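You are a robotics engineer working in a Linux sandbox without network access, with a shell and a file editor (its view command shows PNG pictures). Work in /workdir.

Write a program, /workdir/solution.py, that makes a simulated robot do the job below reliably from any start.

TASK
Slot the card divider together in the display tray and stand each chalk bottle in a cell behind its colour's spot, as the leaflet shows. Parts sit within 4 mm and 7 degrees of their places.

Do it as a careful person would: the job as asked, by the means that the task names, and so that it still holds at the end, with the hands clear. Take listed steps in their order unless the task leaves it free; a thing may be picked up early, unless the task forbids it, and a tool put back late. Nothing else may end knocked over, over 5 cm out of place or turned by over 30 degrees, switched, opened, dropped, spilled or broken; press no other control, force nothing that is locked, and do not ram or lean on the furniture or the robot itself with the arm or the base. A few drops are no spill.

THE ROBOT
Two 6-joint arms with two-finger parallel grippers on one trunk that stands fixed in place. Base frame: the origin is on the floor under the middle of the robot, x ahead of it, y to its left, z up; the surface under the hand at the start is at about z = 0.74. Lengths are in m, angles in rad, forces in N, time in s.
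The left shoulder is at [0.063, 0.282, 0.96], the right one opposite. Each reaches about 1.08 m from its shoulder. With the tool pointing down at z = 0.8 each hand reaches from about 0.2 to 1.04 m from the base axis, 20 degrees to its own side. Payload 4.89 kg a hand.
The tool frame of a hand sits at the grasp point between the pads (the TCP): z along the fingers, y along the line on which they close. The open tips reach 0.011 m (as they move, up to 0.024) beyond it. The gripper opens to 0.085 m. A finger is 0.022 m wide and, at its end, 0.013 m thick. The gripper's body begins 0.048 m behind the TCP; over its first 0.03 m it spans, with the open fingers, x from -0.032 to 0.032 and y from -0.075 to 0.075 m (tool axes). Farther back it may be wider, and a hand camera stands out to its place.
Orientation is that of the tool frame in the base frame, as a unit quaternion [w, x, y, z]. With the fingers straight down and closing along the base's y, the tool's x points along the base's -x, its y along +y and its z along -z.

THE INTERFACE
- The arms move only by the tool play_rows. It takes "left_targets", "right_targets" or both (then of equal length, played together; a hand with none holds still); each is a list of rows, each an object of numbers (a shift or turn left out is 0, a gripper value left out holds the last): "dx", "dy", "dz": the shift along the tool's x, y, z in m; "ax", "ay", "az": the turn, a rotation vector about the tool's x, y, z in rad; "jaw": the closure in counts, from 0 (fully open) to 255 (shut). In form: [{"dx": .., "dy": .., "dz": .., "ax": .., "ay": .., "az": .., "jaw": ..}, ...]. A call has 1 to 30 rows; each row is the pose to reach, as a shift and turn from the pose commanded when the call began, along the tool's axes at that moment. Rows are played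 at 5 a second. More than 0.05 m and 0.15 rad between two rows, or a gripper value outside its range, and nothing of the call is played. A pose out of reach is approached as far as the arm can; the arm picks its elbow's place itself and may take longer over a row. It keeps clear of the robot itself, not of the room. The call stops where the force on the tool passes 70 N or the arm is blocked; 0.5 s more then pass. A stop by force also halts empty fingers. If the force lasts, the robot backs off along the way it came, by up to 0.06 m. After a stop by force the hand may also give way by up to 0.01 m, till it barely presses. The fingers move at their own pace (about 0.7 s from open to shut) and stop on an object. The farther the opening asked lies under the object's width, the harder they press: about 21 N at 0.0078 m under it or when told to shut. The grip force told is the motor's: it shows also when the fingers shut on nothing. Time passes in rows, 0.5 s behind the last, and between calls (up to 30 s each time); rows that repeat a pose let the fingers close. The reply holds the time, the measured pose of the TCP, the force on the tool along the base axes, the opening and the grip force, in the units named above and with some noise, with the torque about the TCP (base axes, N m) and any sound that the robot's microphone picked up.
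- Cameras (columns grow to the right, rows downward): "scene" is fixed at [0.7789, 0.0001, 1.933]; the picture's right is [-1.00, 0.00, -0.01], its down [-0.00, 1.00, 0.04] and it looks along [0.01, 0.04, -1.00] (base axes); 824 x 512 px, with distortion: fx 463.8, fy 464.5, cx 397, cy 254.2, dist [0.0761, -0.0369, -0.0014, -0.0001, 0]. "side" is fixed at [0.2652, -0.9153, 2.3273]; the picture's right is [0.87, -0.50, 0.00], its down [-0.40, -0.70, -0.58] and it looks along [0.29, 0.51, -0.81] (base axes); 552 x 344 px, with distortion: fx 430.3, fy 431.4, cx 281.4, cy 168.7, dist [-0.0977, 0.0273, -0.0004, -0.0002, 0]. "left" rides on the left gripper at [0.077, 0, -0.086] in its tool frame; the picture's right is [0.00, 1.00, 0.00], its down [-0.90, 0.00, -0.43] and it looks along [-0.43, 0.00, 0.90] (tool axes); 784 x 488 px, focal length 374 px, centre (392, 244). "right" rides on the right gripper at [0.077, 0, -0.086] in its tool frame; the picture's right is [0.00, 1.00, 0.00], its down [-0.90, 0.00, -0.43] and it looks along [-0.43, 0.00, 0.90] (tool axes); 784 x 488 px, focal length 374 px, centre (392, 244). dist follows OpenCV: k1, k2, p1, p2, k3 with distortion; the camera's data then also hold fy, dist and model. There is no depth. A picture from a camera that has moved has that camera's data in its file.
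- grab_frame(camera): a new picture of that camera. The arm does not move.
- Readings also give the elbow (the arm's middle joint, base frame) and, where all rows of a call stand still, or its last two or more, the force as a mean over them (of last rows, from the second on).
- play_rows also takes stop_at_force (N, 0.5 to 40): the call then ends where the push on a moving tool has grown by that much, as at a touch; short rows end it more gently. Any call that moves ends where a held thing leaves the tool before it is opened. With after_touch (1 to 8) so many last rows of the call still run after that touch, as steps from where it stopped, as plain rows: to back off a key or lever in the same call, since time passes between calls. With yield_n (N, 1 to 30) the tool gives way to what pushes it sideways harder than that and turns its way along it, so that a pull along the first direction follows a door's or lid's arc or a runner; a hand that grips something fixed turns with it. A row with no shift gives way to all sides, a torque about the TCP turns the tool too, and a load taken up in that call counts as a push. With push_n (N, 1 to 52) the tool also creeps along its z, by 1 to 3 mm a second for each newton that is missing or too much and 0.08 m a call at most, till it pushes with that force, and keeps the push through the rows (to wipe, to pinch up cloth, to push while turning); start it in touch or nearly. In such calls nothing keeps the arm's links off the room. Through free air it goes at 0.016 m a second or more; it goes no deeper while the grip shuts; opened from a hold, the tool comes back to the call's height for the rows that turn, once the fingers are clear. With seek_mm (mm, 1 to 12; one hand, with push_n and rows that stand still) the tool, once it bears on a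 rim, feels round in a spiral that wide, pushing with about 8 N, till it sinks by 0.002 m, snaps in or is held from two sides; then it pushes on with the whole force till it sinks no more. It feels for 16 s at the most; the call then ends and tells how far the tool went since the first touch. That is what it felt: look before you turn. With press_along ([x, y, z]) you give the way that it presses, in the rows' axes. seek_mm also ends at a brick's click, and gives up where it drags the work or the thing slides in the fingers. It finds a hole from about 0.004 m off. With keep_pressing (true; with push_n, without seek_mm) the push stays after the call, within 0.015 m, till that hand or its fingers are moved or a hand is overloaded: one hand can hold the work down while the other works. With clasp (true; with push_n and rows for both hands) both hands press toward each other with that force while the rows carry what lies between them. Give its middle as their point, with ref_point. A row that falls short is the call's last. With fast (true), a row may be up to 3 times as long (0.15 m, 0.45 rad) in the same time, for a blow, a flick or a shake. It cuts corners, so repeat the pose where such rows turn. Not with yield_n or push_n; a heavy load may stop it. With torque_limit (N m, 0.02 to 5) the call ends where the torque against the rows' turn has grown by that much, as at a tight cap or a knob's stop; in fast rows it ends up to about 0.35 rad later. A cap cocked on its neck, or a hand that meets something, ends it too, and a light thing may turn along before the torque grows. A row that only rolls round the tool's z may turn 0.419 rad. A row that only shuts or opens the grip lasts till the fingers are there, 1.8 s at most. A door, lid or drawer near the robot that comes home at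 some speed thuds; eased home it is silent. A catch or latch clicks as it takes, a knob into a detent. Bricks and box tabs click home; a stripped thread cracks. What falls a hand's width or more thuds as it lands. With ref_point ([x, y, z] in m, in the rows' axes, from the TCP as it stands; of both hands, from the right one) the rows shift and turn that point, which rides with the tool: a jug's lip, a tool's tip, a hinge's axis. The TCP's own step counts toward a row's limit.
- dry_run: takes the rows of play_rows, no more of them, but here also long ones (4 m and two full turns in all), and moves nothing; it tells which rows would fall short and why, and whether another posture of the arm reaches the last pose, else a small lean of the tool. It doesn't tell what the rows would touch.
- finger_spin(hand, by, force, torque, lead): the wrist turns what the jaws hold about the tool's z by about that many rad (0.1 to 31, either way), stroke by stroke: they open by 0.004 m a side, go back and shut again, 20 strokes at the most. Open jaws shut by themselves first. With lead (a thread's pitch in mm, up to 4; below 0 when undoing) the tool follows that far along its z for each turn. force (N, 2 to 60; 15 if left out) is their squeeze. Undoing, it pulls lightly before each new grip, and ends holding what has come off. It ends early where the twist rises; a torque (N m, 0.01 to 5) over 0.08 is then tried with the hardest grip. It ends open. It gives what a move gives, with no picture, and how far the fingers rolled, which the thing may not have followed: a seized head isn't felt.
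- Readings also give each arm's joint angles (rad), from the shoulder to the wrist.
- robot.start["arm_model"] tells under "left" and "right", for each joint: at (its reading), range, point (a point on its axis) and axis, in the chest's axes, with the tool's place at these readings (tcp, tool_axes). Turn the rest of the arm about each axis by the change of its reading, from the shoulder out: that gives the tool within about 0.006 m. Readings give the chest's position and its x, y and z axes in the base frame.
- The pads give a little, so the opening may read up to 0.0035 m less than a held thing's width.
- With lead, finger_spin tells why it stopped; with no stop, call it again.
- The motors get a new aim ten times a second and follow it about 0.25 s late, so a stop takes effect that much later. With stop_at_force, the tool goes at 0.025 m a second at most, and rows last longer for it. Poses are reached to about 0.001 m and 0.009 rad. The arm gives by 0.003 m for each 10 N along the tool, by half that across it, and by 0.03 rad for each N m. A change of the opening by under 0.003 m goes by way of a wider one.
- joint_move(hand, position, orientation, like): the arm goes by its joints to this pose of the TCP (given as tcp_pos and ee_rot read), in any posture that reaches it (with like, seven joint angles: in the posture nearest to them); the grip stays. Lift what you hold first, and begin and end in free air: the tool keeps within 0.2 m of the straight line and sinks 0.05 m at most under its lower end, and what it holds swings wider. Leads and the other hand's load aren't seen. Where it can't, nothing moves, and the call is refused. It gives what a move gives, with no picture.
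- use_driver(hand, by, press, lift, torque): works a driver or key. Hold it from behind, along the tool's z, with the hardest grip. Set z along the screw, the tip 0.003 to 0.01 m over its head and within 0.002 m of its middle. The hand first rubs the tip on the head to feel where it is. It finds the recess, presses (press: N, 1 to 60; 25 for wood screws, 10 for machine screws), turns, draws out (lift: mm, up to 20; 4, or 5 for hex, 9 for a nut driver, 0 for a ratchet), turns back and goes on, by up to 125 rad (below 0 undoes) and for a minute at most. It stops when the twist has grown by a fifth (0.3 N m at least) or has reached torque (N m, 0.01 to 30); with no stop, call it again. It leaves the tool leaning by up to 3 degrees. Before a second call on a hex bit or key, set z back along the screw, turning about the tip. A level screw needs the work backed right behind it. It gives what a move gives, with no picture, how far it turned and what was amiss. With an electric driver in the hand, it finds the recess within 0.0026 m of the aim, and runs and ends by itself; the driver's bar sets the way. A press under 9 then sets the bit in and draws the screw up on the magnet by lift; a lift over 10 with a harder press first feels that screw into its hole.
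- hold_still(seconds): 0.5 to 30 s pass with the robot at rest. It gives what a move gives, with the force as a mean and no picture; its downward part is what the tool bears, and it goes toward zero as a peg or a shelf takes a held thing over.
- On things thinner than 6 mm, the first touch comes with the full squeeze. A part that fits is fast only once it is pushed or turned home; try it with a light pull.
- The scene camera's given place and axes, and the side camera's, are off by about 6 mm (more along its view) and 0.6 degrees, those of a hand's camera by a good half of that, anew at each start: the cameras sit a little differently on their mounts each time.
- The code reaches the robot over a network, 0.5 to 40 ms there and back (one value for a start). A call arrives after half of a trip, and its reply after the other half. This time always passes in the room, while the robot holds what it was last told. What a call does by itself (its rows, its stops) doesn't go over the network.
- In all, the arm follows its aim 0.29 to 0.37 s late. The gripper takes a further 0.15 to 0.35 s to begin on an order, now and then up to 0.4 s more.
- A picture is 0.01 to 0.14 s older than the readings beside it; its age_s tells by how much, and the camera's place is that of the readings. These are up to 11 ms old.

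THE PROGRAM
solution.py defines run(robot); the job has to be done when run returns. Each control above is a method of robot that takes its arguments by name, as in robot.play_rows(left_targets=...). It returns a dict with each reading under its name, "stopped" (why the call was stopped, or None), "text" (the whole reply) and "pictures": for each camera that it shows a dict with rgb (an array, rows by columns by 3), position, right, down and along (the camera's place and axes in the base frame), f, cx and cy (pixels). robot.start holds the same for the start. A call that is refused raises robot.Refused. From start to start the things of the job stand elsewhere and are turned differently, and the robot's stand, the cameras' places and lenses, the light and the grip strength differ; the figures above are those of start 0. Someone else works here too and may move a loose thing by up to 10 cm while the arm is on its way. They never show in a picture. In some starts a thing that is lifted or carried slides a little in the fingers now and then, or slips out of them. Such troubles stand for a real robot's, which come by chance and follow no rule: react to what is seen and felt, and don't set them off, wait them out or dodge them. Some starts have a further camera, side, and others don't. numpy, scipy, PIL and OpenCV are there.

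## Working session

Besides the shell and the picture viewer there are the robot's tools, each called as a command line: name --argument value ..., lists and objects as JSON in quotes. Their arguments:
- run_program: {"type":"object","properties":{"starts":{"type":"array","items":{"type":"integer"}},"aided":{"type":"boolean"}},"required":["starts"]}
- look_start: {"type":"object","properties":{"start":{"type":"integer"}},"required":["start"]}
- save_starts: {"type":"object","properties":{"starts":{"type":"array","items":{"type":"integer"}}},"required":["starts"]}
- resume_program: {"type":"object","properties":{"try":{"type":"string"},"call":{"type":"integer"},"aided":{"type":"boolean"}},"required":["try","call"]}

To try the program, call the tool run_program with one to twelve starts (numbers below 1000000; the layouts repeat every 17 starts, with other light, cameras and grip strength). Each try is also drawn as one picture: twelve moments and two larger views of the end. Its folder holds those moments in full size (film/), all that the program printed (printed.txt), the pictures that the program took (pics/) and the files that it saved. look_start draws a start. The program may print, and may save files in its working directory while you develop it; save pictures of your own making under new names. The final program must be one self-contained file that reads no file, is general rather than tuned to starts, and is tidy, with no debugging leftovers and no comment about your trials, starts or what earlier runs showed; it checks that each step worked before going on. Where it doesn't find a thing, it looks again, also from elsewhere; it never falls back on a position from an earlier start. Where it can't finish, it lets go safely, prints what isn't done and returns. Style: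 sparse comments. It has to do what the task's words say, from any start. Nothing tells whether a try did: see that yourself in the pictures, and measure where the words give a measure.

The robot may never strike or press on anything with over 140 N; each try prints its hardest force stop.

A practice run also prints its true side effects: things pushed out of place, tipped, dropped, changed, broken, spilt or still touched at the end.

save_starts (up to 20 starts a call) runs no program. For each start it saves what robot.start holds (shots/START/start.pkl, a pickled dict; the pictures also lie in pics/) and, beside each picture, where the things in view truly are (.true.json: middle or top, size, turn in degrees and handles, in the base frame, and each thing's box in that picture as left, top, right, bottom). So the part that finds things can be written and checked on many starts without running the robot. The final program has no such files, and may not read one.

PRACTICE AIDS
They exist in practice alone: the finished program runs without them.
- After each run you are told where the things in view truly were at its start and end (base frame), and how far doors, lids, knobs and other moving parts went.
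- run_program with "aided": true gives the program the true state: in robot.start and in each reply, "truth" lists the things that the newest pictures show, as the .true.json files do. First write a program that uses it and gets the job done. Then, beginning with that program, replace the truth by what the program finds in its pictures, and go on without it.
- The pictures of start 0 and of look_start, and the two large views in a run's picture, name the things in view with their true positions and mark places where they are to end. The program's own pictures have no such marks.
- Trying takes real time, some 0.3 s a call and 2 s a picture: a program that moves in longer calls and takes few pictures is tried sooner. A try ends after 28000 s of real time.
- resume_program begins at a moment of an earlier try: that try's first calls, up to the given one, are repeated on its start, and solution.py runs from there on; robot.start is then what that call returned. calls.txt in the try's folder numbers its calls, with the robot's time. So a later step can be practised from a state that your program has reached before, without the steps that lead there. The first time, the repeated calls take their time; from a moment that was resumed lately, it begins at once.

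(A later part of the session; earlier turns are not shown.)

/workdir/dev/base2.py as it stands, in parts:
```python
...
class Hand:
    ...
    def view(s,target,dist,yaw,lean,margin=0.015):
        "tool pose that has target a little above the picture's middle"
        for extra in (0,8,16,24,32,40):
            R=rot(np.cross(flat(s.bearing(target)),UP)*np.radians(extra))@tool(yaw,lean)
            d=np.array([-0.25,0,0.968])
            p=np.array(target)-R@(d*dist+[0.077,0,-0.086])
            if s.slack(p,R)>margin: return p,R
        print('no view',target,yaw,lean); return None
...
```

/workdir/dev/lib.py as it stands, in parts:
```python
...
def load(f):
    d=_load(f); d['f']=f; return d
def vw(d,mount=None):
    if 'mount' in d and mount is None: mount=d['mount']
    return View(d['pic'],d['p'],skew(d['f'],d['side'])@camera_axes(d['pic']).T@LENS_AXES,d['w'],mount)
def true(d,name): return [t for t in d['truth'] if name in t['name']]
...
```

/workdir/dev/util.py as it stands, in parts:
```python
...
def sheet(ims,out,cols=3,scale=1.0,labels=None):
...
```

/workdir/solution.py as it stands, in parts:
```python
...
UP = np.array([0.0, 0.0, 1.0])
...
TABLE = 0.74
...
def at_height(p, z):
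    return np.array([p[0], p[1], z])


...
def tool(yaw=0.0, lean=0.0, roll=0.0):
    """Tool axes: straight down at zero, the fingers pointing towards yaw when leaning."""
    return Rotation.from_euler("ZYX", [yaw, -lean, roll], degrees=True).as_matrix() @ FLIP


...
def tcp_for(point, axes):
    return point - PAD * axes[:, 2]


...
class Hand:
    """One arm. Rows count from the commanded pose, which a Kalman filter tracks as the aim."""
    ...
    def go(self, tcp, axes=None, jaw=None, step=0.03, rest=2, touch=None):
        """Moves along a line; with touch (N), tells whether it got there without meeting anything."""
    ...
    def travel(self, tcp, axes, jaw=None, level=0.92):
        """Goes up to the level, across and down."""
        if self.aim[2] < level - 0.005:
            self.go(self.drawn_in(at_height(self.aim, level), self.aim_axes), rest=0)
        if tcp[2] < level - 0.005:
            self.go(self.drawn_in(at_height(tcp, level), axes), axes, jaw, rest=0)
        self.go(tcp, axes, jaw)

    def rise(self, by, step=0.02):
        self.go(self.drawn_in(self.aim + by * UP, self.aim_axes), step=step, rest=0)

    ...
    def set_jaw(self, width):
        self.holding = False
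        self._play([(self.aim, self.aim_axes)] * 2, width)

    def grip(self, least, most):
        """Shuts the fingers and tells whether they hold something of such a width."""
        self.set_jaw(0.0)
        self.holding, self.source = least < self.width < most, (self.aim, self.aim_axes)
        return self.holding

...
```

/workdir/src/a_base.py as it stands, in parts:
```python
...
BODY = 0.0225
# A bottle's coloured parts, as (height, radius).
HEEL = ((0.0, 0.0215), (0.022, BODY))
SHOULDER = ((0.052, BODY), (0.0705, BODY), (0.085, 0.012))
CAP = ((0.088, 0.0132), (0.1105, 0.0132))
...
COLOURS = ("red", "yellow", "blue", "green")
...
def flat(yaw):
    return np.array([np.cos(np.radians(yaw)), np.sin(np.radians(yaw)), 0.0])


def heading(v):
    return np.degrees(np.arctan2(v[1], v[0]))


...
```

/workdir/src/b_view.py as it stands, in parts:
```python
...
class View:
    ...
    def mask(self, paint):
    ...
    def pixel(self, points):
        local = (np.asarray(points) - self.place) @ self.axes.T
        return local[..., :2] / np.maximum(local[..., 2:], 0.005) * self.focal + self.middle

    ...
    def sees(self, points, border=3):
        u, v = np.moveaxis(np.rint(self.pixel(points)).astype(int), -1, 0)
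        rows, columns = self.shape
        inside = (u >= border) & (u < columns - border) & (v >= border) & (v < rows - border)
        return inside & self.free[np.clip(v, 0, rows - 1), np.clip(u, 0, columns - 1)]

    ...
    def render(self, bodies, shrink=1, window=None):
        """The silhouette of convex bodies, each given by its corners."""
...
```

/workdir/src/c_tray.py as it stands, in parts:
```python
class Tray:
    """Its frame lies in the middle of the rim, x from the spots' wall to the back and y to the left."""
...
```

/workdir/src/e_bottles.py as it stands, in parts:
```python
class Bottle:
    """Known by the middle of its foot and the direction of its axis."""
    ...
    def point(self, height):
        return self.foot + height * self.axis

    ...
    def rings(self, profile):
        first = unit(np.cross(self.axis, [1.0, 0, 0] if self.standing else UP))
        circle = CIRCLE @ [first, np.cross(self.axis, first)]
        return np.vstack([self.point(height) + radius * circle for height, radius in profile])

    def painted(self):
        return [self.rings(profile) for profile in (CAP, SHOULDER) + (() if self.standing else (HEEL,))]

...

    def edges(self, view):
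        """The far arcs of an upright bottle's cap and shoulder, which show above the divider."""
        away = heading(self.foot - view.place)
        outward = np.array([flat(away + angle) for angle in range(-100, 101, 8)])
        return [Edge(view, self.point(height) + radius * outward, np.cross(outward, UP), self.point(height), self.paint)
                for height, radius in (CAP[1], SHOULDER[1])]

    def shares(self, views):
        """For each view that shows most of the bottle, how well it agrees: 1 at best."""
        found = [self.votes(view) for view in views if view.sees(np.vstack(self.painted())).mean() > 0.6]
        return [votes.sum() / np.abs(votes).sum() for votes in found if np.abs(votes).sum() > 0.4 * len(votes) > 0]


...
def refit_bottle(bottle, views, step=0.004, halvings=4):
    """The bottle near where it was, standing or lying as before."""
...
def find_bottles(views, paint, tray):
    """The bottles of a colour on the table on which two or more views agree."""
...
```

```bash
cd /workdir; cat dev/wrap.py dev/lib.py dev/util.py build.sh; ls runs; cat runs/011_start7/log.txt
```

```text
# ---- development wrapper: logs only ----
_run = run


def run(robot):
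    import sys, pickle, traceback, inspect, time
    from scipy.optimize import linear_sum_assignment as lsa
    out = sys.stdout
    sys.stdout = open("log.txt", "w", buffering=1)
    np.set_printoptions(suppress=True, precision=4, linewidth=200)
    S = dict(n=0, r=dict(robot.start), held={}, known=[dict(t) for t in robot.start.get("truth", [])], events=[], hands={})

    def where():
        return "/".join(f.function for f in inspect.stack(0)[::-1] if f.function in vars(Job) and f.function != "do" or f.function in ("lower",))

    def event(*a):
        print(*a)
        S["events"].append(" ".join(map(str, a))[:150])

    def nearest(names, p):
        c = [t for t in S["r"].get("truth", []) if any(n in t["name"] for n in names)]
        return min(c, key=lambda t: np.linalg.norm(np.array(t["centre"]) - p)) if c else None

    def watch(r):
        S["r"].update(r)
        clock = S["r"]["clock"]
        extra = [l for l in r.get("text", "").split("\n") if l and not l.startswith(("left", "right", "chest", "clock", "stopped"))]
        if extra and "clock" in r:
            print("TEXT", clock, extra)
        if r.get("stopped"):
            print("STOP", clock, where(), r["stopped"][:50], "L", r["left_tcp_pos"], "R", r["right_tcp_pos"])
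        if "truth" not in r:
            return
        for side, h in S["hands"].items():
            if h.holding and "clock" in r:
                p = np.array(r[side + "_tcp_pos"]); R = Rotation.from_quat(np.roll(r[side + "_ee_rot"], -1)).as_matrix()
                H = S["held"].get(side)
                t = nearest([H["name"]] if H else ["strip", "bottle"], p + (R @ H["rel"] if H else -0.03 * UP))
                if not t:
                    continue
                rel = R.T @ (np.array(t["centre"]) - p)
                if not H:
                    S["held"][side] = dict(name=t["name"], rel=rel, t=clock, z=p[2]); print("grip", clock, t["name"], r[side + "_grip_width"], r[side + "_gripper_force"], np.round(tool_angles(R)), np.round(rel * 1000, 1))
                elif np.linalg.norm(rel - H["rel"]) > 0.0018:
                    print("SLID", clock, "after %.1f s dz %.3f" % (clock - H["t"], p[2] - H["z"]), t["name"], np.round(R @ (rel - H["rel"]) * 1000, 1), t["centre"], t["yaw"], t["tilt"], t["foot_top_z"], r[side + "_grip_width"])
                    H["rel"] = rel
            elif not h.holding:
                S["held"].pop(side, None)
        for name in {t["name"] for t in r["truth"]}:
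            A = [t for t in r["truth"] if t["name"] == name]; B = [k for k in S["known"] if k["name"] == name]
            D = np.array([[np.linalg.norm(np.array(k["centre"]) - t["centre"]) ** 0.5 for k in B] for t in A]).reshape(len(A), len(B))
            ii, jj = lsa(D)
            for i, j in zip(ii, jj):
                if D[i, j] ** 2 > 0.005:
                    if not any(H["name"] == name for H in S["held"].values()):
                        print("MOVED", clock, where(), name, B[j]["centre"], A[i]["centre"], B[j]["yaw"], A[i]["yaw"], A[i]["tilt"], "R", S["r"]["right_tcp_pos"], "L", S["r"]["left_tcp_pos"])
                    B[j].update(A[i])
            S["known"].extend(dict(A[i]) for i in range(len(A)) if i not in ii)

    class Proxy:
        Refused = robot.Refused
        start = {k: v for k, v in robot.start.items() if k != "truth"}

        def __getattr__(self, name):
            def call(**kw):
                S["calls"] = S.get("calls", 0) + 1
                r = getattr(robot, name)(**kw)
                watch(r)
                S["last"] = r
                return {k: v for k, v in r.items() if k != "truth"}
            return call

    look, init, play, grip = Hand.look, Hand.__init__, Hand._play, Hand.grip

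    def logged_look(self):
        view = look(self)
        r = S["last"]; pic = dict(r["pictures"][self.side]); pic["png"] = cv2.imencode(".png", pic.pop("rgb"))[1]; S["n"] += 1
        pickle.dump(dict(pic=pic, truth=r.get("truth"), p=self.tcp, R=self.axes, side=self.side, w=self.width, mount=self.mount, call=S["calls"]),
                    open("%03d_%s_%s.pkl" % (S["n"], self.side, where().split("/")[-1]), "wb"))
        return view

    def logged_init(self, *a):
        init(self, *a); S["hands"][self.side] = self

    def logged_play(self, poses, jaw=None, touch=None):
        try:
            ok = play(self, poses, jaw, touch)
        except Lost:
            event("LOST", S["r"]["clock"], "call", S["calls"], where(), self.tcp)
            raise
        S.setdefault("errs", []).append(self.tcp - poses[-1][0] if ok else np.zeros(3))
        return ok

    def logged_grip(self, *a):
        ok = grip(self, *a)
        print("call", S["calls"], where(), "grip", ok, self.width)
        watch({k: v for k, v in S["r"].items() if k not in ("text", "stopped")})
        return ok

    feel = Job.feel_down

    def logged_feel(self, hand, tcp, enough, nudges, force=5):
        n = S["calls"]
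        t = nearest(["strip", "bottle"], hand.tcp - 0.03 * UP)
        print("call", n, "feel", where(), "aim", tcp, "thing", t and (t["centre"], t["yaw"], t["tilt"], t["foot_top_z"]), "tcp", hand.tcp)
        ok = feel(self, hand, tcp, enough, nudges, force)
        print("   felt", ok, "calls", S["calls"] - n, "above %.4f" % (hand.tcp[2] - tcp[2]), S["r"][hand.side + "_force"])
        if S["calls"] - n > 2:
            event("NUDGED", where(), S["calls"] - n, ok)
        return ok

    inspect_, see_ = Job.inspect_cell, Job.see_divider

    def logged_inspect(self, cell, views):
        ok = inspect_(self, cell, views)
        m = self.tray.cell(*cell); t = nearest(["bottle"], m + 0.055 * UP); b = self.cells.get(cell)
        print("CELL", cell, ok, "seen", b and np.round((b.foot - m)[:2] * 1000, 1), "true", t and (np.round((t["centre"] - m)[:2] * 1000, 1), t["tilt"]), where())
        if not ok:
            event("OFFCELL", cell, b and np.round((b.foot - m)[:2] * 1000, 1))
        return ok

    def logged_see(self, slots, views):
        strips = see_(self, slots, views)
        for slot, q in zip(slots, strips):
            seat = self.seat(slot); t = nearest(["long" if slot is None else "short"], seat.top)
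            print("STRIP", slot, q and np.round(np.r_[(q.top - seat.top) * 1000, q.yaw, q.pitch, q.agreeing], 1), "true", t and (np.round((t["centre"] - seat.top + 0.035 * UP) * 1000, 1), t["yaw"], t["tilt"]))
        return strips

    Job.inspect_cell, Job.see_divider = logged_inspect, logged_see
    Hand.look, Hand.__init__, Hand._play, Hand.grip, Job.feel_down = logged_look, logged_init, logged_play, logged_grip, logged_feel
    t0 = time.process_time()
    try:
        _run(Proxy())
    except Exception:
        traceback.print_exc(file=sys.stdout)
    E = np.array(S.get("errs", [[0, 0, 0]])) * 1000
    print("aim errors", E.std(0), np.percentile(np.abs(E), 98, axis=0), "cpu %.0f" % (time.process_time() - t0), "clock", S["r"]["clock"], "calls", S.get("calls"), "pics", S["n"])
    lines = open("log.txt").read().split("\n")
    sys.stdout = out
    print("\n".join(S["events"][:8] + [l[:200] for l in lines if l.startswith(("Not ", "The ", "Trace")) or "Error" in l]))
import glob as _g
exec(''.join(open(f).read() for f in sorted(_g.glob('/workdir/src/[a-f]_*.py'))))
from util import *
_sk={}
def skew(f,side):
    r=os.path.dirname(f)
    if (r,side) not in _sk:
        ds=[pickle.load(open(g,'rb')) for g in sorted(glob.glob(f'{r}/*_{side}_*.pkl'))[:12]]
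        _sk[r,side]=rot(np.mean([rotvec(d['R']@(camera_axes(d['pic']).T@LENS_AXES).T) for d in ds],0))
    return _sk[r,side]
_load=load
def load(f):
    d=_load(f); d['f']=f; return d
def vw(d,mount=None):
    if 'mount' in d and mount is None: mount=d['mount']
    return View(d['pic'],d['p'],skew(d['f'],d['side'])@camera_axes(d['pic']).T@LENS_AXES,d['w'],mount)
def true(d,name): return [t for t in d['truth'] if name in t['name']]
def draw(view,edges,reach=2,scale=1):
    im=np.clip(view.rgb,0,255).astype(np.uint8); im=cv2.resize(im,None,fx=scale,fy=scale,interpolation=cv2.INTER_CUBIC)
    for e in edges:
        if e.view is not view: continue
        m,n,w,want=e.search(reach)
        for p,q,ww,k in zip(e.pixels,m,w,want):
            if k and np.abs(p).max()<2000: cv2.circle(im,tuple(np.rint((p+0.5)*scale-0.5).astype(int).tolist()),1,(0,255,0) if ww>0.1 and np.linalg.norm(p-q)<1.2 else (255,0,0) if ww>0.1 else (0,0,255),-1)
    return im
RUNS=sorted(glob.glob('/workdir/runs/008*'))+['/workdir/runs/007_start9']
np.set_printoptions(suppress=True,linewidth=200,precision=2)
import pickle, cv2, numpy as np, glob, os
def load(f):
    d=pickle.load(open(f,'rb'))
    if 'png' in d['pic']: d['pic']['rgb']=cv2.imdecode(d['pic'].pop('png'),1)
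    return d
def sheet(ims,out,cols=3,scale=1.0,labels=None):
    ims=[cv2.resize(np.ascontiguousarray(i),None,fx=scale,fy=scale,interpolation=cv2.INTER_AREA if scale<1 else cv2.INTER_CUBIC) for i in ims]
    h=max(i.shape[0] for i in ims); w=max(i.shape[1] for i in ims)
    rows=(len(ims)+cols-1)//cols; S=np.zeros((rows*h,cols*w,3),np.uint8)
    for k,i in enumerate(ims):
        if i.ndim==2: i=np.dstack([i]*3)
        i=i[:,:,::-1].copy()
        if labels: cv2.putText(i,str(labels[k]),(5,15),0,0.5,(255,0,255),1)
        S[k//cols*h:k//cols*h+i.shape[0],k%cols*w:k%cols*w+i.shape[1]]=i
    cv2.imwrite(out,S)
if __name__=='__main__':
    import sys
    fs=sys.argv[4:]
    sheet([load(f)['pic']['rgb'] for f in fs],sys.argv[1],int(sys.argv[2]),float(sys.argv[3]),[f.replace('runs/','')[:-4] for f in fs])
#!/bin/sh
cd /workdir; cat src/[a-z]_*.py > solution.py
[ "$1" = dev ] && cat dev/wrap.py >> solution.py
python3 -m pyflakes solution.py 2>/dev/null; python3 -c "import solution"
002_start0
003_start0
004_start0
005_start0
006_start0
007_start8
007_start9
008_start1
008_start10
008_start11
008_start12
008_start15
008_start2
008_start3
008_start4
008_start5
008_start6
008_start7
008_start8
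009_start0
009_start13
010_start13
011_start0
011_start14
011_start16
011_start7
011_start8
011_start9
call 38 set_long_strip/carry_strip/take_strip grip True 0.0027
grip 102.8 long divider strip 0.0027 30.2 [-108.   20.    0.] [ 9.6 -0.2 37.2]
call 42 feel set_long_strip/carry_strip aim [ 0.7399 -0.0955  0.8188] thing ([0.74, -0.099, 0.867], -90.0, 0, [0.832, 0.903]) tcp [ 0.7401 -0.0953  0.9052]
STOP 116.9 set_long_strip/carry_strip/feel_down stopped in row 23 (left hand): the force on the to L [0.7395, -0.0958, 0.8232] R [0.6205, -0.4499, 1.0397]
   felt True calls 1 above 0.0044 [0.6, -0.3, 0.9]
call 51 set_long_strip grip True 0.0027
grip 134.2 long divider strip 0.0027 29.2 [90.  0.  0.] [-83.6   0.5  38. ]
STRIP None [  0.1   0.1   0.  -89.6  -0.    0.8] true (array([-0.9, -0.1, -0.2]), -90.0, 0)
call 66 set_short_strip/carry_strip/take_strip grip True 0.003
grip 162.9 short divider strip 0.003 30.2 [-108.    0.    0.] [-0.6 -0.4 40.5]
call 70 feel set_short_strip/carry_strip/lower aim [ 0.7392 -0.0468  0.8725] thing ([0.74, -0.046, 0.866], 0.0, 0, [0.831, 0.901]) tcp [ 0.7405 -0.0464  0.9067]
   felt True calls 1 above 0.0007 [-0.2, 0.3, 0.4]
call 72 feel set_short_strip/carry_strip/lower aim [ 0.7391 -0.047   0.8485] thing ([0.739, -0.047, 0.833], 0.0, 0, [0.798, 0.868]) tcp [ 0.7387 -0.0474  0.8732]
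   felt True calls 1 above 0.0000 [0.4, -0.2, 0.1]
MOVED 182.2 set_short_strip short divider strip [0.739, -0.047, 0.808] [0.739, -0.046, 0.785] 0.0 0.0 0 R [0.74, -0.1837, 0.8228] L [0.7394, -0.0467, 0.8485]
STOP 189.4 set_short_strip/press stopped in row 15 (left hand): the force on the to L [0.74, -0.0469, 0.8438] R [0.74, -0.1837, 0.8228]
STRIP None [ -1.3  -0.    0.5 -89.8   0.2   1. ] true (array([-0.9, -0.1, -0.2]), -90.0, 0)
call 97 set_short_strip/carry_strip/take_strip grip True 0.0025
grip 224.9 short divider strip 0.0025 29.4 [-108.    0.   -0.] [ 0.   0.3 38.7]
call 101 feel set_short_strip/carry_strip/lower aim [ 0.7384 -0.0999  0.8706] thing ([0.74, -0.099, 0.866], 0.0, 0, [0.831, 0.901]) tcp [ 0.7388 -0.0993  0.9047]
   felt True calls 1 above 0.0004 [0.4, -0.2, -0.6]
call 102 feel set_short_strip/carry_strip/lower aim [ 0.7384 -0.0999  0.8466] thing ([0.74, -0.1, 0.832], 0.0, 0, [0.797, 0.867]) tcp [ 0.7387 -0.0998  0.871 ]
   felt True calls 1 above 0.0004 [0.6, 0.9, 0.1]
MOVED 242.6 set_short_strip short divider strip [0.74, -0.1, 0.808] [0.739, -0.1, 0.785] 0.0 0.0 0 R [0.6211, -0.451, 1.0397] L [0.739, -0.1001, 0.847]
STOP 249.8 set_short_strip/press stopped in row 14 (left hand): the force on the to L [0.7399, -0.1001, 0.8437] R [0.6211, -0.451, 1.0397]
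STRIP None [ -1.4  -0.5   1.  -89.8   0.    0.9] true (array([-0.9, -0.1, -0.2]), -90.0, 0)
call 123 set_short_strip/carry_strip/take_strip grip True 0.003
grip 275.3 short divider strip 0.003 29.3 [-108.   10.    0.] [ 5.2 -0.4 38.9]
SLID 277.5 after 2.2 s dz 0.085 short divider strip [ 0.  -0.7 -4.9] [0.847, 0.157, 0.863] -108.0 1 [0.827, 0.898] 0.003
SLID 284.1 after 8.8 s dz 0.091 short divider strip [  0.8   0.5 -12.2] [0.739, -0.083, 0.857] 0.0 2 [0.82, 0.894] 0.003
SLID 286.0 after 10.7 s dz 0.084 short divider strip [-0.1  8.7  0.3] [0.739, -0.144, 0.85] 1.0 16 [0.815, 0.886] 0.0034
call 127 feel set_short_strip/carry_strip/lower aim [ 0.737  -0.1534  0.872 ] thing ([0.739, -0.144, 0.85], 1.0, 16, [0.815, 0.886]) tcp [ 0.7364 -0.153   0.906 ]
STOP 288.8 set_short_strip/carry_strip/lower/feel_down stopped in row 11 (left hand): the force on the to L [0.7373, -0.1531, 0.8753] R [0.6211, -0.451, 1.0397]
   felt True calls 3 above 0.0030 [0.1, 0.5, 4.5]
NUDGED set_short_strip/carry_strip/lower 3 True
call 130 feel set_short_strip/carry_strip/lower aim [ 0.7385 -0.1534  0.848 ] thing ([0.741, -0.144, 0.819], 1.0, 15, [0.783, 0.855]) tcp [ 0.7388 -0.1535  0.875 ]
STOP 293.0 set_short_strip/carry_strip/lower/feel_down stopped in row 3 (left hand): the force on the too L [0.7385, -0.154, 0.875] R [0.6211, -0.451, 1.0397]
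STOP 295.9 set_short_strip/carry_strip/lower/feel_down stopped in row 4 (left hand): the force on the too L [0.74, -0.1543, 0.8751] R [0.6211, -0.451, 1.0397]
STOP 298.9 set_short_strip/carry_strip/lower/feel_down stopped in row 4 (left hand): the force on the too L [0.7364, -0.154, 0.8752] R [0.6211, -0.451, 1.0397]
STOP 301.7 set_short_strip/carry_strip/lower/feel_down stopped in row 4 (left hand): the force on the too L [0.7379, -0.1522, 0.8755] R [0.6211, -0.451, 1.0397]
STOP 304.7 set_short_strip/carry_strip/lower/feel_down stopped in row 4 (left hand): the force on the too L [0.7381, -0.1553, 0.8752] R [0.6211, -0.451, 1.0397]
SLID 306.2 after 30.9 s dz 0.057 short divider strip [-1.6 -1.5 -0.9] [0.742, -0.146, 0.822] 1.0 12 [0.787, 0.857] 0.0034
STOP 307.6 set_short_strip/carry_strip/lower/feel_down stopped in row 4 (left hand): the force on the too L [0.7408, -0.1537, 0.8756] R [0.6211, -0.451, 1.0397]
STOP 310.8 set_short_strip/carry_strip/lower/feel_down stopped in row 4 (left hand): the force on the too L [0.7358, -0.1536, 0.8756] R [0.6211, -0.451, 1.0397]
   felt False calls 13 above 0.0276 [0.8, 0.6, 1.3]
NUDGED set_short_strip/carry_strip/lower 13 False
SLID 312.7 after 37.4 s dz 0.167 short divider strip [ 1.3 -2.6  0.6] [0.739, -0.149, 0.933] 0.0 9 [0.896, 0.969] 0.0034
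STOP 321.7 set_short_strip/carry_strip stopped in row 3 (left hand): the force on the too L [0.848, 0.159, 0.8568] R [0.6211, -0.451, 1.0397]
MOVED 325.3 set_short_strip/carry_strip short divider strip [0.852, 0.156, 0.8] [0.82, 0.165, 0.765] -107.0 -108.0 90 R [0.6212, -0.451, 1.0397] L [0.8486, 0.1587, 0.9262]
Not finished: no strip could be taken from the block. Still to place: 1 of the 4 strips and 8 of the 8 bottles.
aim errors [0.6188 0.4445 0.6191] [1.3909 1.0491 1.4   ] cpu 29 clock 392.3 calls 185 pics 34
```

```bash
cd /workdir; grep -h SLID runs/00[89]*/log.txt runs/01*/log.txt | cut -c1-150 | head -70; echo; grep -v "^STOP\|^   felt\|feel " runs/011_start16/log.txt | cut -c1-220 | tail -60
```

```text
SLID 288.3 since grip 6.5 red chalk bottle world d [ -0.1   0.1 -11.5] at [0.763, 0.13, 0.921] 21.0 0 [0.866, 0.977] w 0.0266
SLID 100.0 since grip 2.2 short divider strip world d [ -1.4   5.  -89.1] at [0.808, 0.174, 0.783] -65.0 0 [0.748, 0.818] w 0.0
SLID 176.5 since grip 1.9 short divider strip world d [-0.9  0.3 -2.5] at [0.909, 0.217, 0.87] -65.0 3 [0.832, 0.908] w 0.0028
SLID 371.1 since grip 4.4 green chalk bottle world d [ 0.8 -0.2 -5.4] at [0.765, -0.179, 0.925] -18.0 0 [0.869, 0.98] w 0.0264
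SLID 376.1 since grip 9.4 green chalk bottle world d [-0.5  0.4 -5.6] at [0.763, -0.181, 0.807] -18.0 0 [0.751, 0.863] w 0.0264
SLID 102.2 since grip 2.2 short divider strip world d [ -2.7  -0.7 -89.9] at [0.829, 0.182, 0.783] -56.0 6 [0.748, 0.818] w 0.0
SLID 373.1 since grip 2.0 green chalk bottle world d [   2.4    3.5 -122.1] at [0.63, -0.437, 0.795] -25.0 0 [0.74, 0.851] w 0.0
SLID 66.4 since grip 4.7 long divider strip world d [ 0.3 -0.   0.3] at [0.74, -0.099, 0.864] -90.0 0 [0.829, 0.9] w 0.0029
SLID 166.8 since grip 5.5 short divider strip world d [-0.9 -0.1 -2.1] at [0.739, -0.1, 0.864] 0.0 3 [0.826, 0.901] w 0.0028
SLID 259.0 since grip 9.6 blue chalk bottle world d [-0.5  0.9 -1.3] at [0.766, -0.126, 0.811] 53.0 1 [0.756, 0.867] w 0.027
SLID 297.6 since grip 1.9 red chalk bottle world d [  59.6  -43.6 -154. ] at [0.722, -0.53, 0.762] 53.0 90 [0.73, 0.794] w 0.0
SLID 95.2 after 2.0 s dz 0.076 long divider strip [  0.9   0.7 -76.3] [0.95, 0.401, 0.783] -74.0 0 [0.748, 0.818] 0.0002
SLID 117.4 after 2.9 s dz 0.093 long divider strip [-1.1  0.2 -5.3] [0.949, 0.401, 0.871] -74.0 0 [0.835, 0.906] 0.0027
SLID 122.2 after 7.7 s dz 0.093 long divider strip [ 0.4  0.2 -5.1] [0.74, 0.119, 0.866] -90.0 0 [0.831, 0.901] 0.0027
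SLID 547.7 after 2.5 s dz 0.141 blue chalk bottle [  68.8  -35.3 -174.8] [0.943, -0.125, 0.762] 64.0 90 [0.733, 0.792] 0.0002
SLID 275.9 after 7.7 s dz 0.094 short divider strip [-0.4  0.1 -5. ] [0.741, 0.066, 0.872] 0.0 0 [0.837, 0.907] 0.0026
SLID 561.4 after 2.5 s dz 0.139 yellow chalk bottle [ -76.8  -21.3 -172.9] [0.887, -0.227, 0.762] -74.0 90 [0.731, 0.794] 0.0001
SLID 277.5 after 2.2 s dz 0.085 short divider strip [ 0.  -0.7 -4.9] [0.847, 0.157, 0.863] -108.0 1 [0.827, 0.898] 0.003
SLID 284.1 after 8.8 s dz 0.091 short divider strip [  0.8   0.5 -12.2] [0.739, -0.083, 0.857] 0.0 2 [0.82, 0.894] 0.003
SLID 286.0 after 10.7 s dz 0.084 short divider strip [-0.1  8.7  0.3] [0.739, -0.144, 0.85] 1.0 16 [0.815, 0.886] 0.0034
SLID 306.2 after 30.9 s dz 0.057 short divider strip [-1.6 -1.5 -0.9] [0.742, -0.146, 0.822] 1.0 12 [0.787, 0.857] 0.0034
SLID 312.7 after 37.4 s dz 0.167 short divider strip [ 1.3 -2.6  0.6] [0.739, -0.149, 0.933] 0.0 9 [0.896, 0.969] 0.0034
SLID 572.0 after 2.5 s dz 0.131 yellow chalk bottle [   0.6   -4.9 -132.4] [1.065, -0.367, 0.795] -92.0 0 [0.74, 0.851] 0.0001

STRIP None [ -0.2   0.7   1.  -90.1  -0.    0.9] true (array([ 0.2,  0.9, -0.1]), -90.0, 0)
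call 123 set_short_strip/carry_strip/take_strip grip True 0.0029
grip 270.6 short divider strip 0.0029 16.5 [-68.   0.  -0.] [-1.  -0.3 37.7]
MOVED 286.7 set_short_strip short divider strip [0.741, -0.151, 0.81] [0.741, -0.15, 0.785] 0.0 0.0 0 R [0.6204, -0.4504, 1.0382] L [0.7398, -0.1505, 0.8475]
STRIP None [  0.1   1.3   0.8 -89.9  -0.1   0.9] true (array([ 0.2,  1.9, -0.1]), -90.0, 0)
STRIP 1 [-0.5  2.7 -0.6 -0.4 -0.   1. ] true (array([ 0.1,  0.9, -0.1]), 0.0, 2)
STRIP 0 [-0.8  1.3 -1.3 -0.1 -0.1  0.9] true (array([ 1.2,  1.9, -0.1]), 0.0, 0)
STRIP -1 [ 0.1  1.8 -0.7  0.1  0.4  1. ] true (array([ 1.2,  2.9, -0.1]), 0.0, 0)
STRIP None [  0.3  -1.2   1.6 -90.1  -0.1   0.9] true (array([ 1.2, -1.1, -0.1]), -90.0, 0)
STRIP 1 [ 0.7 -0.7 -1.2 -0.3  0.2  1. ] true (array([ 1.1, -1.1, -0.1]), 0.0, 0)
STRIP 0 [ 0.4 -1.2 -0.6 -0.2 -0.3  1. ] true (array([ 1.2, -0.1, -0.1]), 0.0, 2)
STRIP -1 [ 0.4 -2.6 -1.3  0.1  0.5  0.9] true (array([ 1.2, -0.1, -0.1]), 0.0, 3)
call 168 fill_row/stand_in_cell/take_bottle grip True 0.0269
grip 363.6 green chalk bottle 0.0269 20.1 [-14.   0.   0.] [ 0.9 -0.1 54.8]
CELL (0, 3) True seen [ 0.7 -1.8] true (array([ 0.7, -1.6]), 0) fill_row/stand_in_cell
call 183 fill_row/stand_in_cell/take_bottle grip True 0.0269
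grip 394.6 yellow chalk bottle 0.0269 20.9 [-5.  0.  0.] [-0.2  0.3 54.6]
MOVED 412.5 fill_row/stand_in_cell yellow chalk bottle [0.769, -0.074, 0.805] [0.77, -0.08, 0.806] 48.0 50.0 1 R [0.7685, -0.0744, 0.8598] L [0.6201, 0.4498, 1.039]
CELL (0, 1) False seen [ 2.9 -9.3] true (array([ 3.7, -9.6]), 0) fill_row/stand_in_cell
OFFCELL (0, 1) [ 2.9 -9.3]
call 197 fill_row/stand_in_cell/take_bottle grip True 0.027
grip 425.1 yellow chalk bottle 0.027 20.4 [16.  0. -0.] [ 0.9  0.4 55.2]
CELL (0, 1) True seen [1.4 0.3] true (array([1.7, 0.4]), 0) fill_row/stand_in_cell
call 210 fill_row/stand_in_cell/take_bottle grip True 0.0267
grip 449.3 red chalk bottle 0.0267 20.9 [-22.   0.   0.] [ 1.4 -1.7 55.9]
CELL (0, 0) False seen [ 1.6 -2.3] true (array([ 1.6, -1.6]), 0) fill_row/stand_in_cell
OFFCELL (0, 0) [ 1.6 -2.3]
call 224 fill_row/stand_in_cell/take_bottle grip True 0.0268
grip 481.6 red chalk bottle 0.0268 21.3 [50.  0. -0.] [ 0.6 -0.3 54.5]
CELL (0, 0) False seen [ 2.6 -3.6] true (array([ 3.6, -3.6]), 0) fill_row/stand_in_cell
OFFCELL (0, 0) [ 2.6 -3.6]
call 236 fill_row/stand_in_cell/take_bottle grip True 0.0266
grip 501.2 red chalk bottle 0.0266 20.6 [50.  0. -0.] [ 0.4  0.3 56.3]
CELL (0, 0) True seen [ 1.4 -0.8] true (array([ 1.6, -0.6]), 0) fill_row/stand_in_cell
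call 249 fill_row/stand_in_cell/take_bottle grip True 0.0267
grip 523.8 blue chalk bottle 0.0267 20.5 [-11.  -0.  -0.] [-2.4  0.5 56. ]
NUDGED fill_row/stand_in_cell 5 True
CELL (0, 2) True seen [-2.2 -1.4] true (array([-2.3, -1.6]), 0) fill_row/stand_in_cell
call 268 fill_row/stand_in_cell/take_bottle grip True 0.0266
grip 563.9 red chalk bottle 0.0266 20.7 [-21.   0.   0.] [-1.8  0.1 55.8]
CELL (1, 0) True seen [-0.4  1.1] true (array([0.6, 1.4]), 0) fill_row/stand_in_cell
call 283 fill_row/stand_in_cell/take_bottle grip True 0.0267
grip 598.2 blue chalk bottle 0.0267 20.8 [-2.  0.  0.] [ 1.8 -0.6 55.8]
CELL (1, 2) True seen [ 0.4 -0.4] true (array([ 0.7, -0.6]), 0) fill_row/stand_in_cell
call 298 fill_row/stand_in_cell/take_bottle grip True 0.0268
grip 629.9 yellow chalk bottle 0.0268 20.5 [-11.   0.   0.] [-0.8 -0.4 52.9]
CELL (1, 1) True seen [ 0.7 -1.4] true (array([ 0.7, -1.6]), 0) fill_row/stand_in_cell
call 313 fill_row/stand_in_cell/take_bottle grip True 0.0269
grip 663.4 green chalk bottle 0.0269 20.6 [-1. -0. -0.] [ 1.1 -0.  54.2]
CELL (1, 3) True seen [-0.7 -1.4] true (array([-0.3, -1.6]), 0) fill_row/stand_in_cell
CELL (0, 0) True seen [ 1.4 -0.5] true (array([ 1.6, -0.6]), 0) check_cells
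CELL (1, 0) True seen [-0.2  1.4] true (array([0.6, 1.4]), 0) check_cells
CELL (0, 1) True seen [1.5 0.5] true (array([1.7, 0.4]), 0) check_cells
CELL (1, 1) True seen [ 0.4 -1.2] true (array([ 0.7, -1.6]), 0) check_cells
CELL (0, 2) True seen [-2.  -1.5] true (array([-2.3, -1.6]), 0) check_cells
CELL (1, 2) True seen [-0.  -0.6] true (array([ 0.7, -0.6]), 0) check_cells
CELL (0, 3) True seen [ 0.7 -1.5] true (array([ 0.7, -1.6]), 0) check_cells
CELL (1, 3) True seen [-1.  -1.1] true (array([-0.3, -1.6]), 0) check_cells
The divider is built and all bottles stand in their cells.
aim errors [0.975  0.8085 0.7883] [2.1702 1.9261 2.    ] cpu 46 clock 700.3 calls 333 pics 54
```

```bash
cd /workdir; grep -v "^STOP\|^   felt\|feel " runs/011_start0/log.txt | cut -c1-220 | tail -22; ls runs/011_start0 | tail -40
```

```text
CELL (0, 3) True seen [ 0.8 -1.2] true (array([ 1.5, -1.4]), 0) fill_row/stand_in_cell
call 203 fill_row/stand_in_cell/take_bottle grip True 0.0265
grip 433.1 blue chalk bottle 0.0265 21.1 [ 1. -0. -0.] [-1.3  0.5 55.5]
CELL (0, 2) True seen [-0.9 -1. ] true (array([-0.5, -1.4]), 0) fill_row/stand_in_cell
call 218 fill_row/stand_in_cell/take_bottle grip True 0.0268
grip 463.6 green chalk bottle 0.0268 20.4 [10.  0.  0.] [-0.1 -0.5 54.9]
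CELL (1, 3) True seen [-0.1 -0.4] true (array([-0.5, -1.4]), 0) fill_row/stand_in_cell
call 233 fill_row/stand_in_cell/take_bottle grip True 0.0265
grip 494.2 red chalk bottle 0.0265 20.9 [-7.  0.  0.] [ 0.5  0.1 53.9]
CELL (1, 0) True seen [-1.5  1.7] true (array([-1.6,  1.6]), 0) fill_row/stand_in_cell
call 248 fill_row/stand_in_cell/take_bottle grip True 0.026
grip 527.6 blue chalk bottle 0.026 21.2 [13. 10. -0.] [ 6.4 -0.1 54.6]
CELL (1, 2) True seen [ 1.6 -1.2] true (array([ 1.5, -1.4]), 0) fill_row/stand_in_cell
call 263 fill_row/stand_in_cell/take_bottle grip True 0.0266
grip 558.9 yellow chalk bottle 0.0266 20.3 [ 5. 15.  0.] [10.3 -0.6 54.2]
TEXT 561.4 ['heard: thud']
SLID 561.4 after 2.5 s dz 0.139 yellow chalk bottle [ -76.8  -21.3 -172.9] [0.887, -0.227, 0.762] -74.0 90 [0.731, 0.794] 0.0001
LOST 561.4 call 264 fill_row/stand_in_cell [ 0.9597 -0.2055  0.9899]
CELL (1, 1) False seen None true (array([52.4, -0.4]), 0) fill_row/stand_in_cell
OFFCELL (1, 1) None
Not finished: no yellow bottle was found. Still to place: 1 of the 8 bottles.
aim errors [0.6826 0.6257 0.6044] [1.6135 1.6837 1.7   ] cpu 64 clock 680.2 calls 312 pics 67
035_right_stand_in_cell.pkl
036_right_take_bottle.pkl
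037_right_stand_in_cell.pkl
038_right_take_bottle.pkl
039_right_stand_in_cell.pkl
040_right_take_bottle.pkl
041_right_stand_in_cell.pkl
042_right_take_bottle.pkl
043_right_stand_in_cell.pkl
044_right_take_bottle.pkl
045_right_stand_in_cell.pkl
046_right_survey_bottles.pkl
047_right_survey_bottles.pkl
048_right_survey_bottles.pkl
049_right_survey_bottles.pkl
050_right_survey_bottles.pkl
051_right_survey_bottles.pkl
052_right_survey_bottles.pkl
053_right_survey_bottles.pkl
054_right_survey_bottles.pkl
055_right_survey_bottles.pkl
056_right_survey_bottles.pkl
057_right_survey_bottles.pkl
058_right_survey_bottles.pkl
059_right_survey_bottles.pkl
060_right_survey_bottles.pkl
061_right_survey_bottles.pkl
062_right_survey_bottles.pkl
063_right_survey_bottles.pkl
064_right_survey_bottles.pkl
065_right_survey_bottles.pkl
066_right_survey_bottles.pkl
067_right_survey_bottles.pkl
calls.txt
film
film.png
log.txt
pics
printed.txt
solution.py
```

```bash
cd /workdir; python3 dev/util.py v/a.png 3 0.6 runs/011_start0/04[6-9]*.pkl runs/011_start0/05[4-8]*.pkl; cat > dev/t8.py <<'E'
import sys; sys.path.insert(0,'/workdir/dev')
from lib import *
ds=[load(f) for f in sorted(glob.glob('/workdir/runs/011_start0/05[0-8]*.pkl'))]
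vs=[vw(d) for d in ds]
t=[t for d in ds for t in true(d,'yellow') if t['tilt']>80][0]; print(t)
for yaw in (t['yaw'],t['yaw']+90,t['yaw']+180,t['yaw']+270):
    b=Bottle('yellow',np.array(t['centre'])-0.055*flat(yaw),flat(yaw))
    print(yaw,[np.round(b.shares([v]),2).tolist() for v in vs])
E
python3 dev/t8.py
```

```text
{'name': 'yellow chalk bottle', 'centre': [0.887, -0.227, 0.762], 'size': [0.045, 0.045, 0.111], 'yaw': -74.0, 'tilt': 90, 'foot_top_z': [0.731, 0.794]}
-74.0 [[-0.46000000834465027], [-0.41999998688697815], [-0.49000000953674316], [-0.550000011920929], [-0.44999998807907104], [], [-0.2800000011920929], [-0.28999999165534973], [-0.6299999952316284]]
16.0 [[0.10000000149011612], [0.10000000149011612], [0.029999999329447746], [-0.029999999329447746], [-0.009999999776482582], [-0.25999999046325684], [0.11999999731779099], [0.07999999821186066], [-0.10999999940395355]]
106.0 [[-0.49000000953674316], [-0.2199999988079071], [-0.4300000071525574], [-0.5600000023841858], [-0.46000000834465027], [-0.4000000059604645], [-0.36000001430511475], [-0.3100000023841858], []]
196.0 [[0.3499999940395355], [0.3400000035762787], [0.5199999809265137], [0.6299999952316284], [0.5799999833106995], [], [0.2800000011920929], [0.30000001192092896], []]
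```

View /workdir/v/a.png

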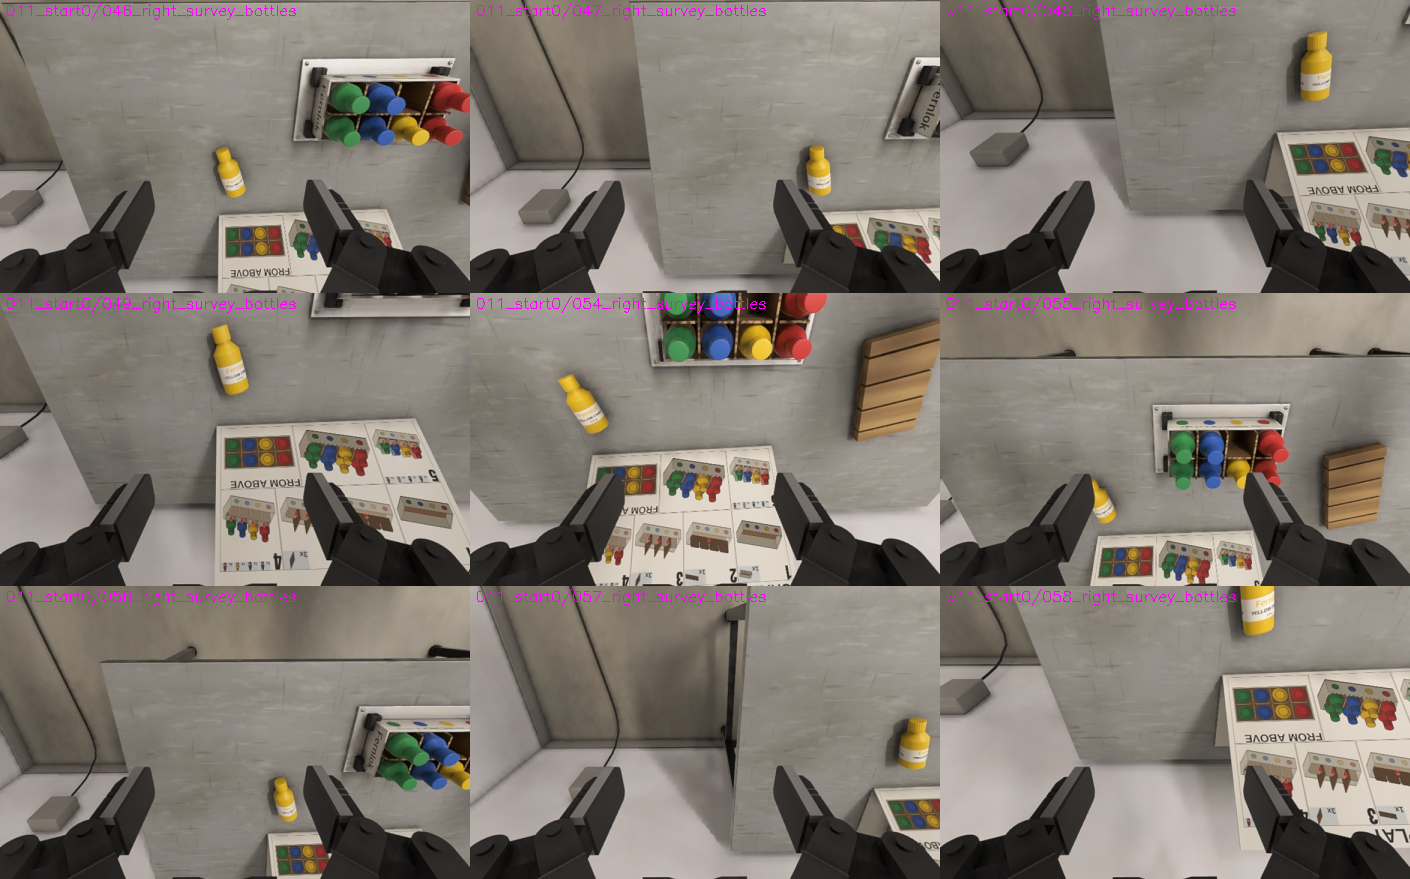

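```bash
cd /workdir; cat > dev/t8.py <<'E'
import sys; sys.path.insert(0,'/workdir/dev')
from lib import *
ds=[load(f) for f in sorted(glob.glob('/workdir/runs/011_start0/05[0-8]*.pkl'))]
vs=[vw(d) for d in ds]
t=[t for d in ds for t in true(d,'yellow') if t['tilt']>80][0]; print(t)
b=Bottle('yellow',np.array(t['centre'])-0.055*flat(196),flat(196))
r=refit_bottle(b,vs); print(r.point(0.055),heading(r.axis),r.shares(vs))
ims=[]
for v in vs[:6]:
    im=np.clip(v.rgb,0,255).astype(np.uint8)
    for bb,c in((b,(255,0,0)),(r,(0,0,255))):
        cs,_=cv2.findContours(v.render(bb.painted()).astype(np.uint8),cv2.RETR_LIST,cv2.CHAIN_APPROX_NONE); cv2.drawContours(im,cs,-1,c,1)
    u,w=np.clip(v.pixel(b.point(0.055)).astype(int),80,[700,400])
    ims+=[im[w-80:w+80,u-80:u+80],(v.mask('yellow')*255).astype(np.uint8)[w-80:w+80,u-80:u+80]]
sheet(ims,'/workdir/v/a.png',4,2)
E
python3 dev/t8.py
```

```text
{'name': 'yellow chalk bottle', 'centre': [0.887, -0.227, 0.762], 'size': [0.045, 0.045, 0.111], 'yaw': -74.0, 'tilt': 90, 'foot_top_z': [0.731, 0.794]}
[ 0.89 -0.23  0.76] -164.00000000000003 [np.float32(0.36215588), np.float32(0.3516637), np.float32(0.5413864), np.float32(0.6226946), np.float32(0.5681985), np.float32(0.28382877), np.float32(0.31004617)]
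```

View /workdir/v/a.png

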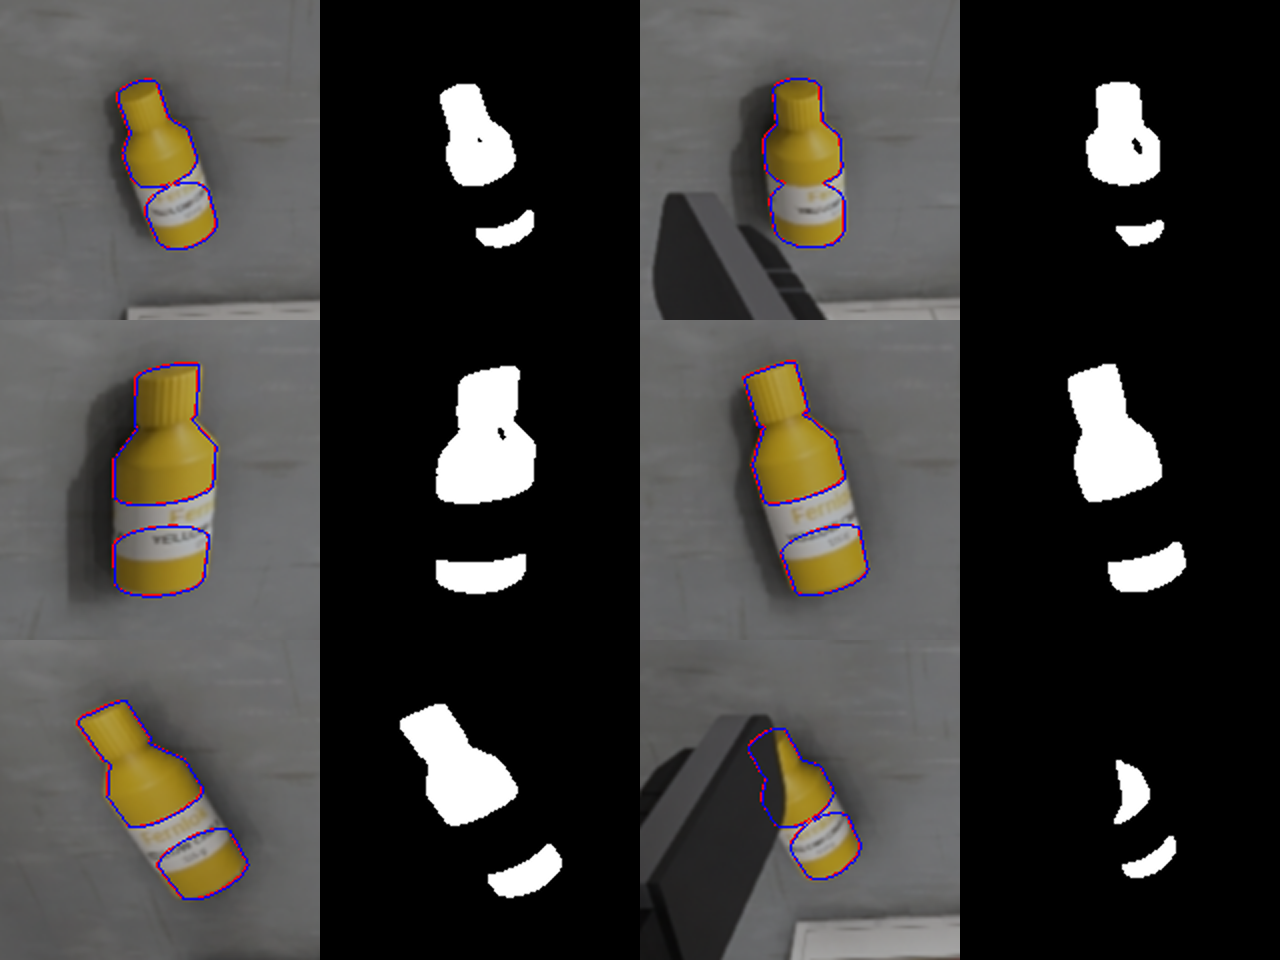

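```bash
cd /workdir; python3 - <<'E'
import re
p='src/e_bottles.py'; s=open(p).read()
old=s[s.index("    def painted(self):"):s.index("    def edges(self, view):")]
new='''    def hull(self):
        return self.rings(CAP + SHOULDER + (() if self.standing else HEEL))

    def votes(self, view):
        """The picture's votes within the outline of the coloured parts, less what the label hides of them."""
        pixels = np.clip(view.pixel(self.hull()), 0, np.array(view.shape[::-1]) - 1).astype(int)
        (left, top), (right, bottom) = pixels.min(axis=0), pixels.max(axis=0) + 1
        eye = (view.place - self.foot) @ self.axis
        parts = (SHOULDER, CAP) + (() if self.standing else (HEEL, LABEL))
        painted = np.zeros((bottom - top, right - left), bool)
        for part in sorted(parts, key=lambda p: min(eye - p[0][0], p[-1][0] - eye)):
            painted[view.render([self.rings(part)], window=(left, top, right, bottom))] = part is not LABEL
        return view.votes(self.paint)[top:bottom, left:right][painted]

'''
s=s.replace(old,new).replace("view.sees(np.vstack(self.painted()))","view.sees(self.hull())")
open(p,'w').write(s)
p='src/a_base.py'; s=open(p).read()
s=s.replace("# A bottle's coloured parts, as (height, radius).\nHEEL = ((0.0, 0.0215), (0.022, BODY))\n","# A bottle's parts, as (height, radius).\nHEEL = ((0.0, 0.0215), (0.018, BODY))\nLABEL = ((0.018, BODY), (0.052, BODY))\n")
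open(p,'w').write(s)
E
cat > dev/t8.py <<'E'
import sys; sys.path.insert(0,'/workdir/dev')
from lib import *
import time
ds=[load(f) for f in sorted(glob.glob('/workdir/runs/011_start0/05[0-8]*.pkl'))]
vs=[vw(d) for d in ds]
t=[t for d in ds for t in true(d,'yellow') if t['tilt']>80][0]; print(t)
b=Bottle('yellow',np.array(t['centre'])-0.055*flat(196),flat(196))
r=refit_bottle(b,vs); print(r.point(0.055)*1000,heading(r.axis),np.round(r.shares(vs),2))
tr=[t for d in ds for t in true(d,'tray')][0]
t0=time.time()
for n in (4,9):
  for p in COLOURS:
    for b in find_bottles(vs[:n],p,Tray(*tr['centre'][:2])): print(n,p,b.point(0.055)*1000,b.axis,np.round(b.shares(vs),2))
print(time.time()-t0)
E
python3 dev/t8.py; sed -n 180,196p runs/011_start16/calls.txt | cut -c1-250; grep -n -A6 "call 183" runs/011_start16/log.txt
```

```text
{'name': 'yellow chalk bottle', 'centre': [0.887, -0.227, 0.762], 'size': [0.045, 0.045, 0.111], 'yaw': -74.0, 'tilt': 90, 'foot_top_z': [0.731, 0.794]}
[ 885.75 -226.75  762.  ] -164.00000000000003 [0.86 0.85 0.89 0.92 0.88 0.8  0.81]
4 yellow [ 886.22 -226.71  762.5 ] [-0.96 -0.28  0.  ] [0.88 0.86 0.89 0.92 0.89 0.81 0.82]
9 yellow [ 886.22 -226.71  762.5 ] [-0.96 -0.28  0.  ] [0.88 0.86 0.89 0.92 0.89 0.81 0.82]
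13.914873838424683
180 388.6 s grab_frame
181 390.0 s play_rows
182 392.9 s play_rows
183 394.6 s play_rows
184 397.2 s play_rows
185 401.4 s play_rows
186 402.9 s play_rows
187 409.3 s play_rows
188 411.0 s play_rows
189 412.5 s play_rows
190 414.0 s play_rows
191 415.5 s play_rows
192 415.5 s grab_frame
193 417.5 s play_rows
194 418.8 s play_rows
195 420.7 s play_rows
196 423.6 s play_rows
49:call 183 fill_row/stand_in_cell/take_bottle grip True 0.0269
50-grip 394.6 yellow chalk bottle 0.0269 20.9 [-5.  0.  0.] [-0.2  0.3 54.6]
51-call 186 feel fill_row/stand_in_cell aim [ 0.7664 -0.0742  0.8556] thing ([0.768, -0.075, 0.905], 48.0, 0, [0.85, 0.961]) tcp [ 0.7674 -0.0751  0.9604]
52-STOP 409.3 fill_row/stand_in_cell/feel_down stopped in row 28 (right hand): the force on the t L [0.6201, 0.4498, 1.039] R [0.7686, -0.0745, 0.8603]
53-   felt True calls 1 above 0.0047 [-0.8, -0.3, 0.6]
54-MOVED 412.5 fill_row/stand_in_cell yellow chalk bottle [0.769, -0.074, 0.805] [0.77, -0.08, 0.806] 48.0 50.0 1 R [0.7685, -0.0744, 0.8598] L [0.6201, 0.4498, 1.039]
55-CELL (0, 1) False seen [ 2.9 -9.3] true (array([ 3.7, -9.6]), 0) fill_row/stand_in_cell
```

```bash
cd /workdir; cat src/[a-g]_*.py > solution.py; cat >> solution.py <<'E'

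def run(robot):
    np.set_printoptions(suppress=True, precision=1)
    R = dict(robot.start)
    h = Hand(robot, "right", R)
    def B(p):
        return min((t for t in R["truth"] if "bottle" in t["name"]), key=lambda t: np.linalg.norm(np.array(t["centre"])[:2] - p[:2]))
    b = np.array(B(np.array([0.72, -0.35]))["centre"])
    axes = tool(0)
    h.travel(at_height(b, 0.93), axes, 0.048)
    for bite in (0.095, 0.097, 0.099, 0.101, 0.103):
        out = []
        for k in range(5):
            b = np.array(B(b)["centre"])
            tcp = tcp_for(at_height(b, TABLE + bite), axes)
            h.go(tcp + 0.03 * UP, jaw=0.048)
            ok = h.go(tcp, step=0.006, touch=4)
            z0 = h.tcp[2] - TABLE
            h.grip(0.02, 0.05); w = h.width; f0 = R["right_force"]
            h.rise(0.015)
            h.go(tcp - 0.005 * UP, step=0.004, touch=4)
            z1 = h.tcp[2] - TABLE; f1 = R["right_force"]
            a = np.array(B(b)["centre"])
            h.set_jaw(0.038); f2 = R["right_force"]
            c = np.array(B(b)["centre"])
            h.rise(0.045)
            d = np.array(B(b)["centre"])
            print(bite, ok, "z %.4f %.4f w %.4f" % (z0, z1, w), f0, f1, f2, (c - a) * 1000, (d - a) * 1000)
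E
```

```text
(no output)
```

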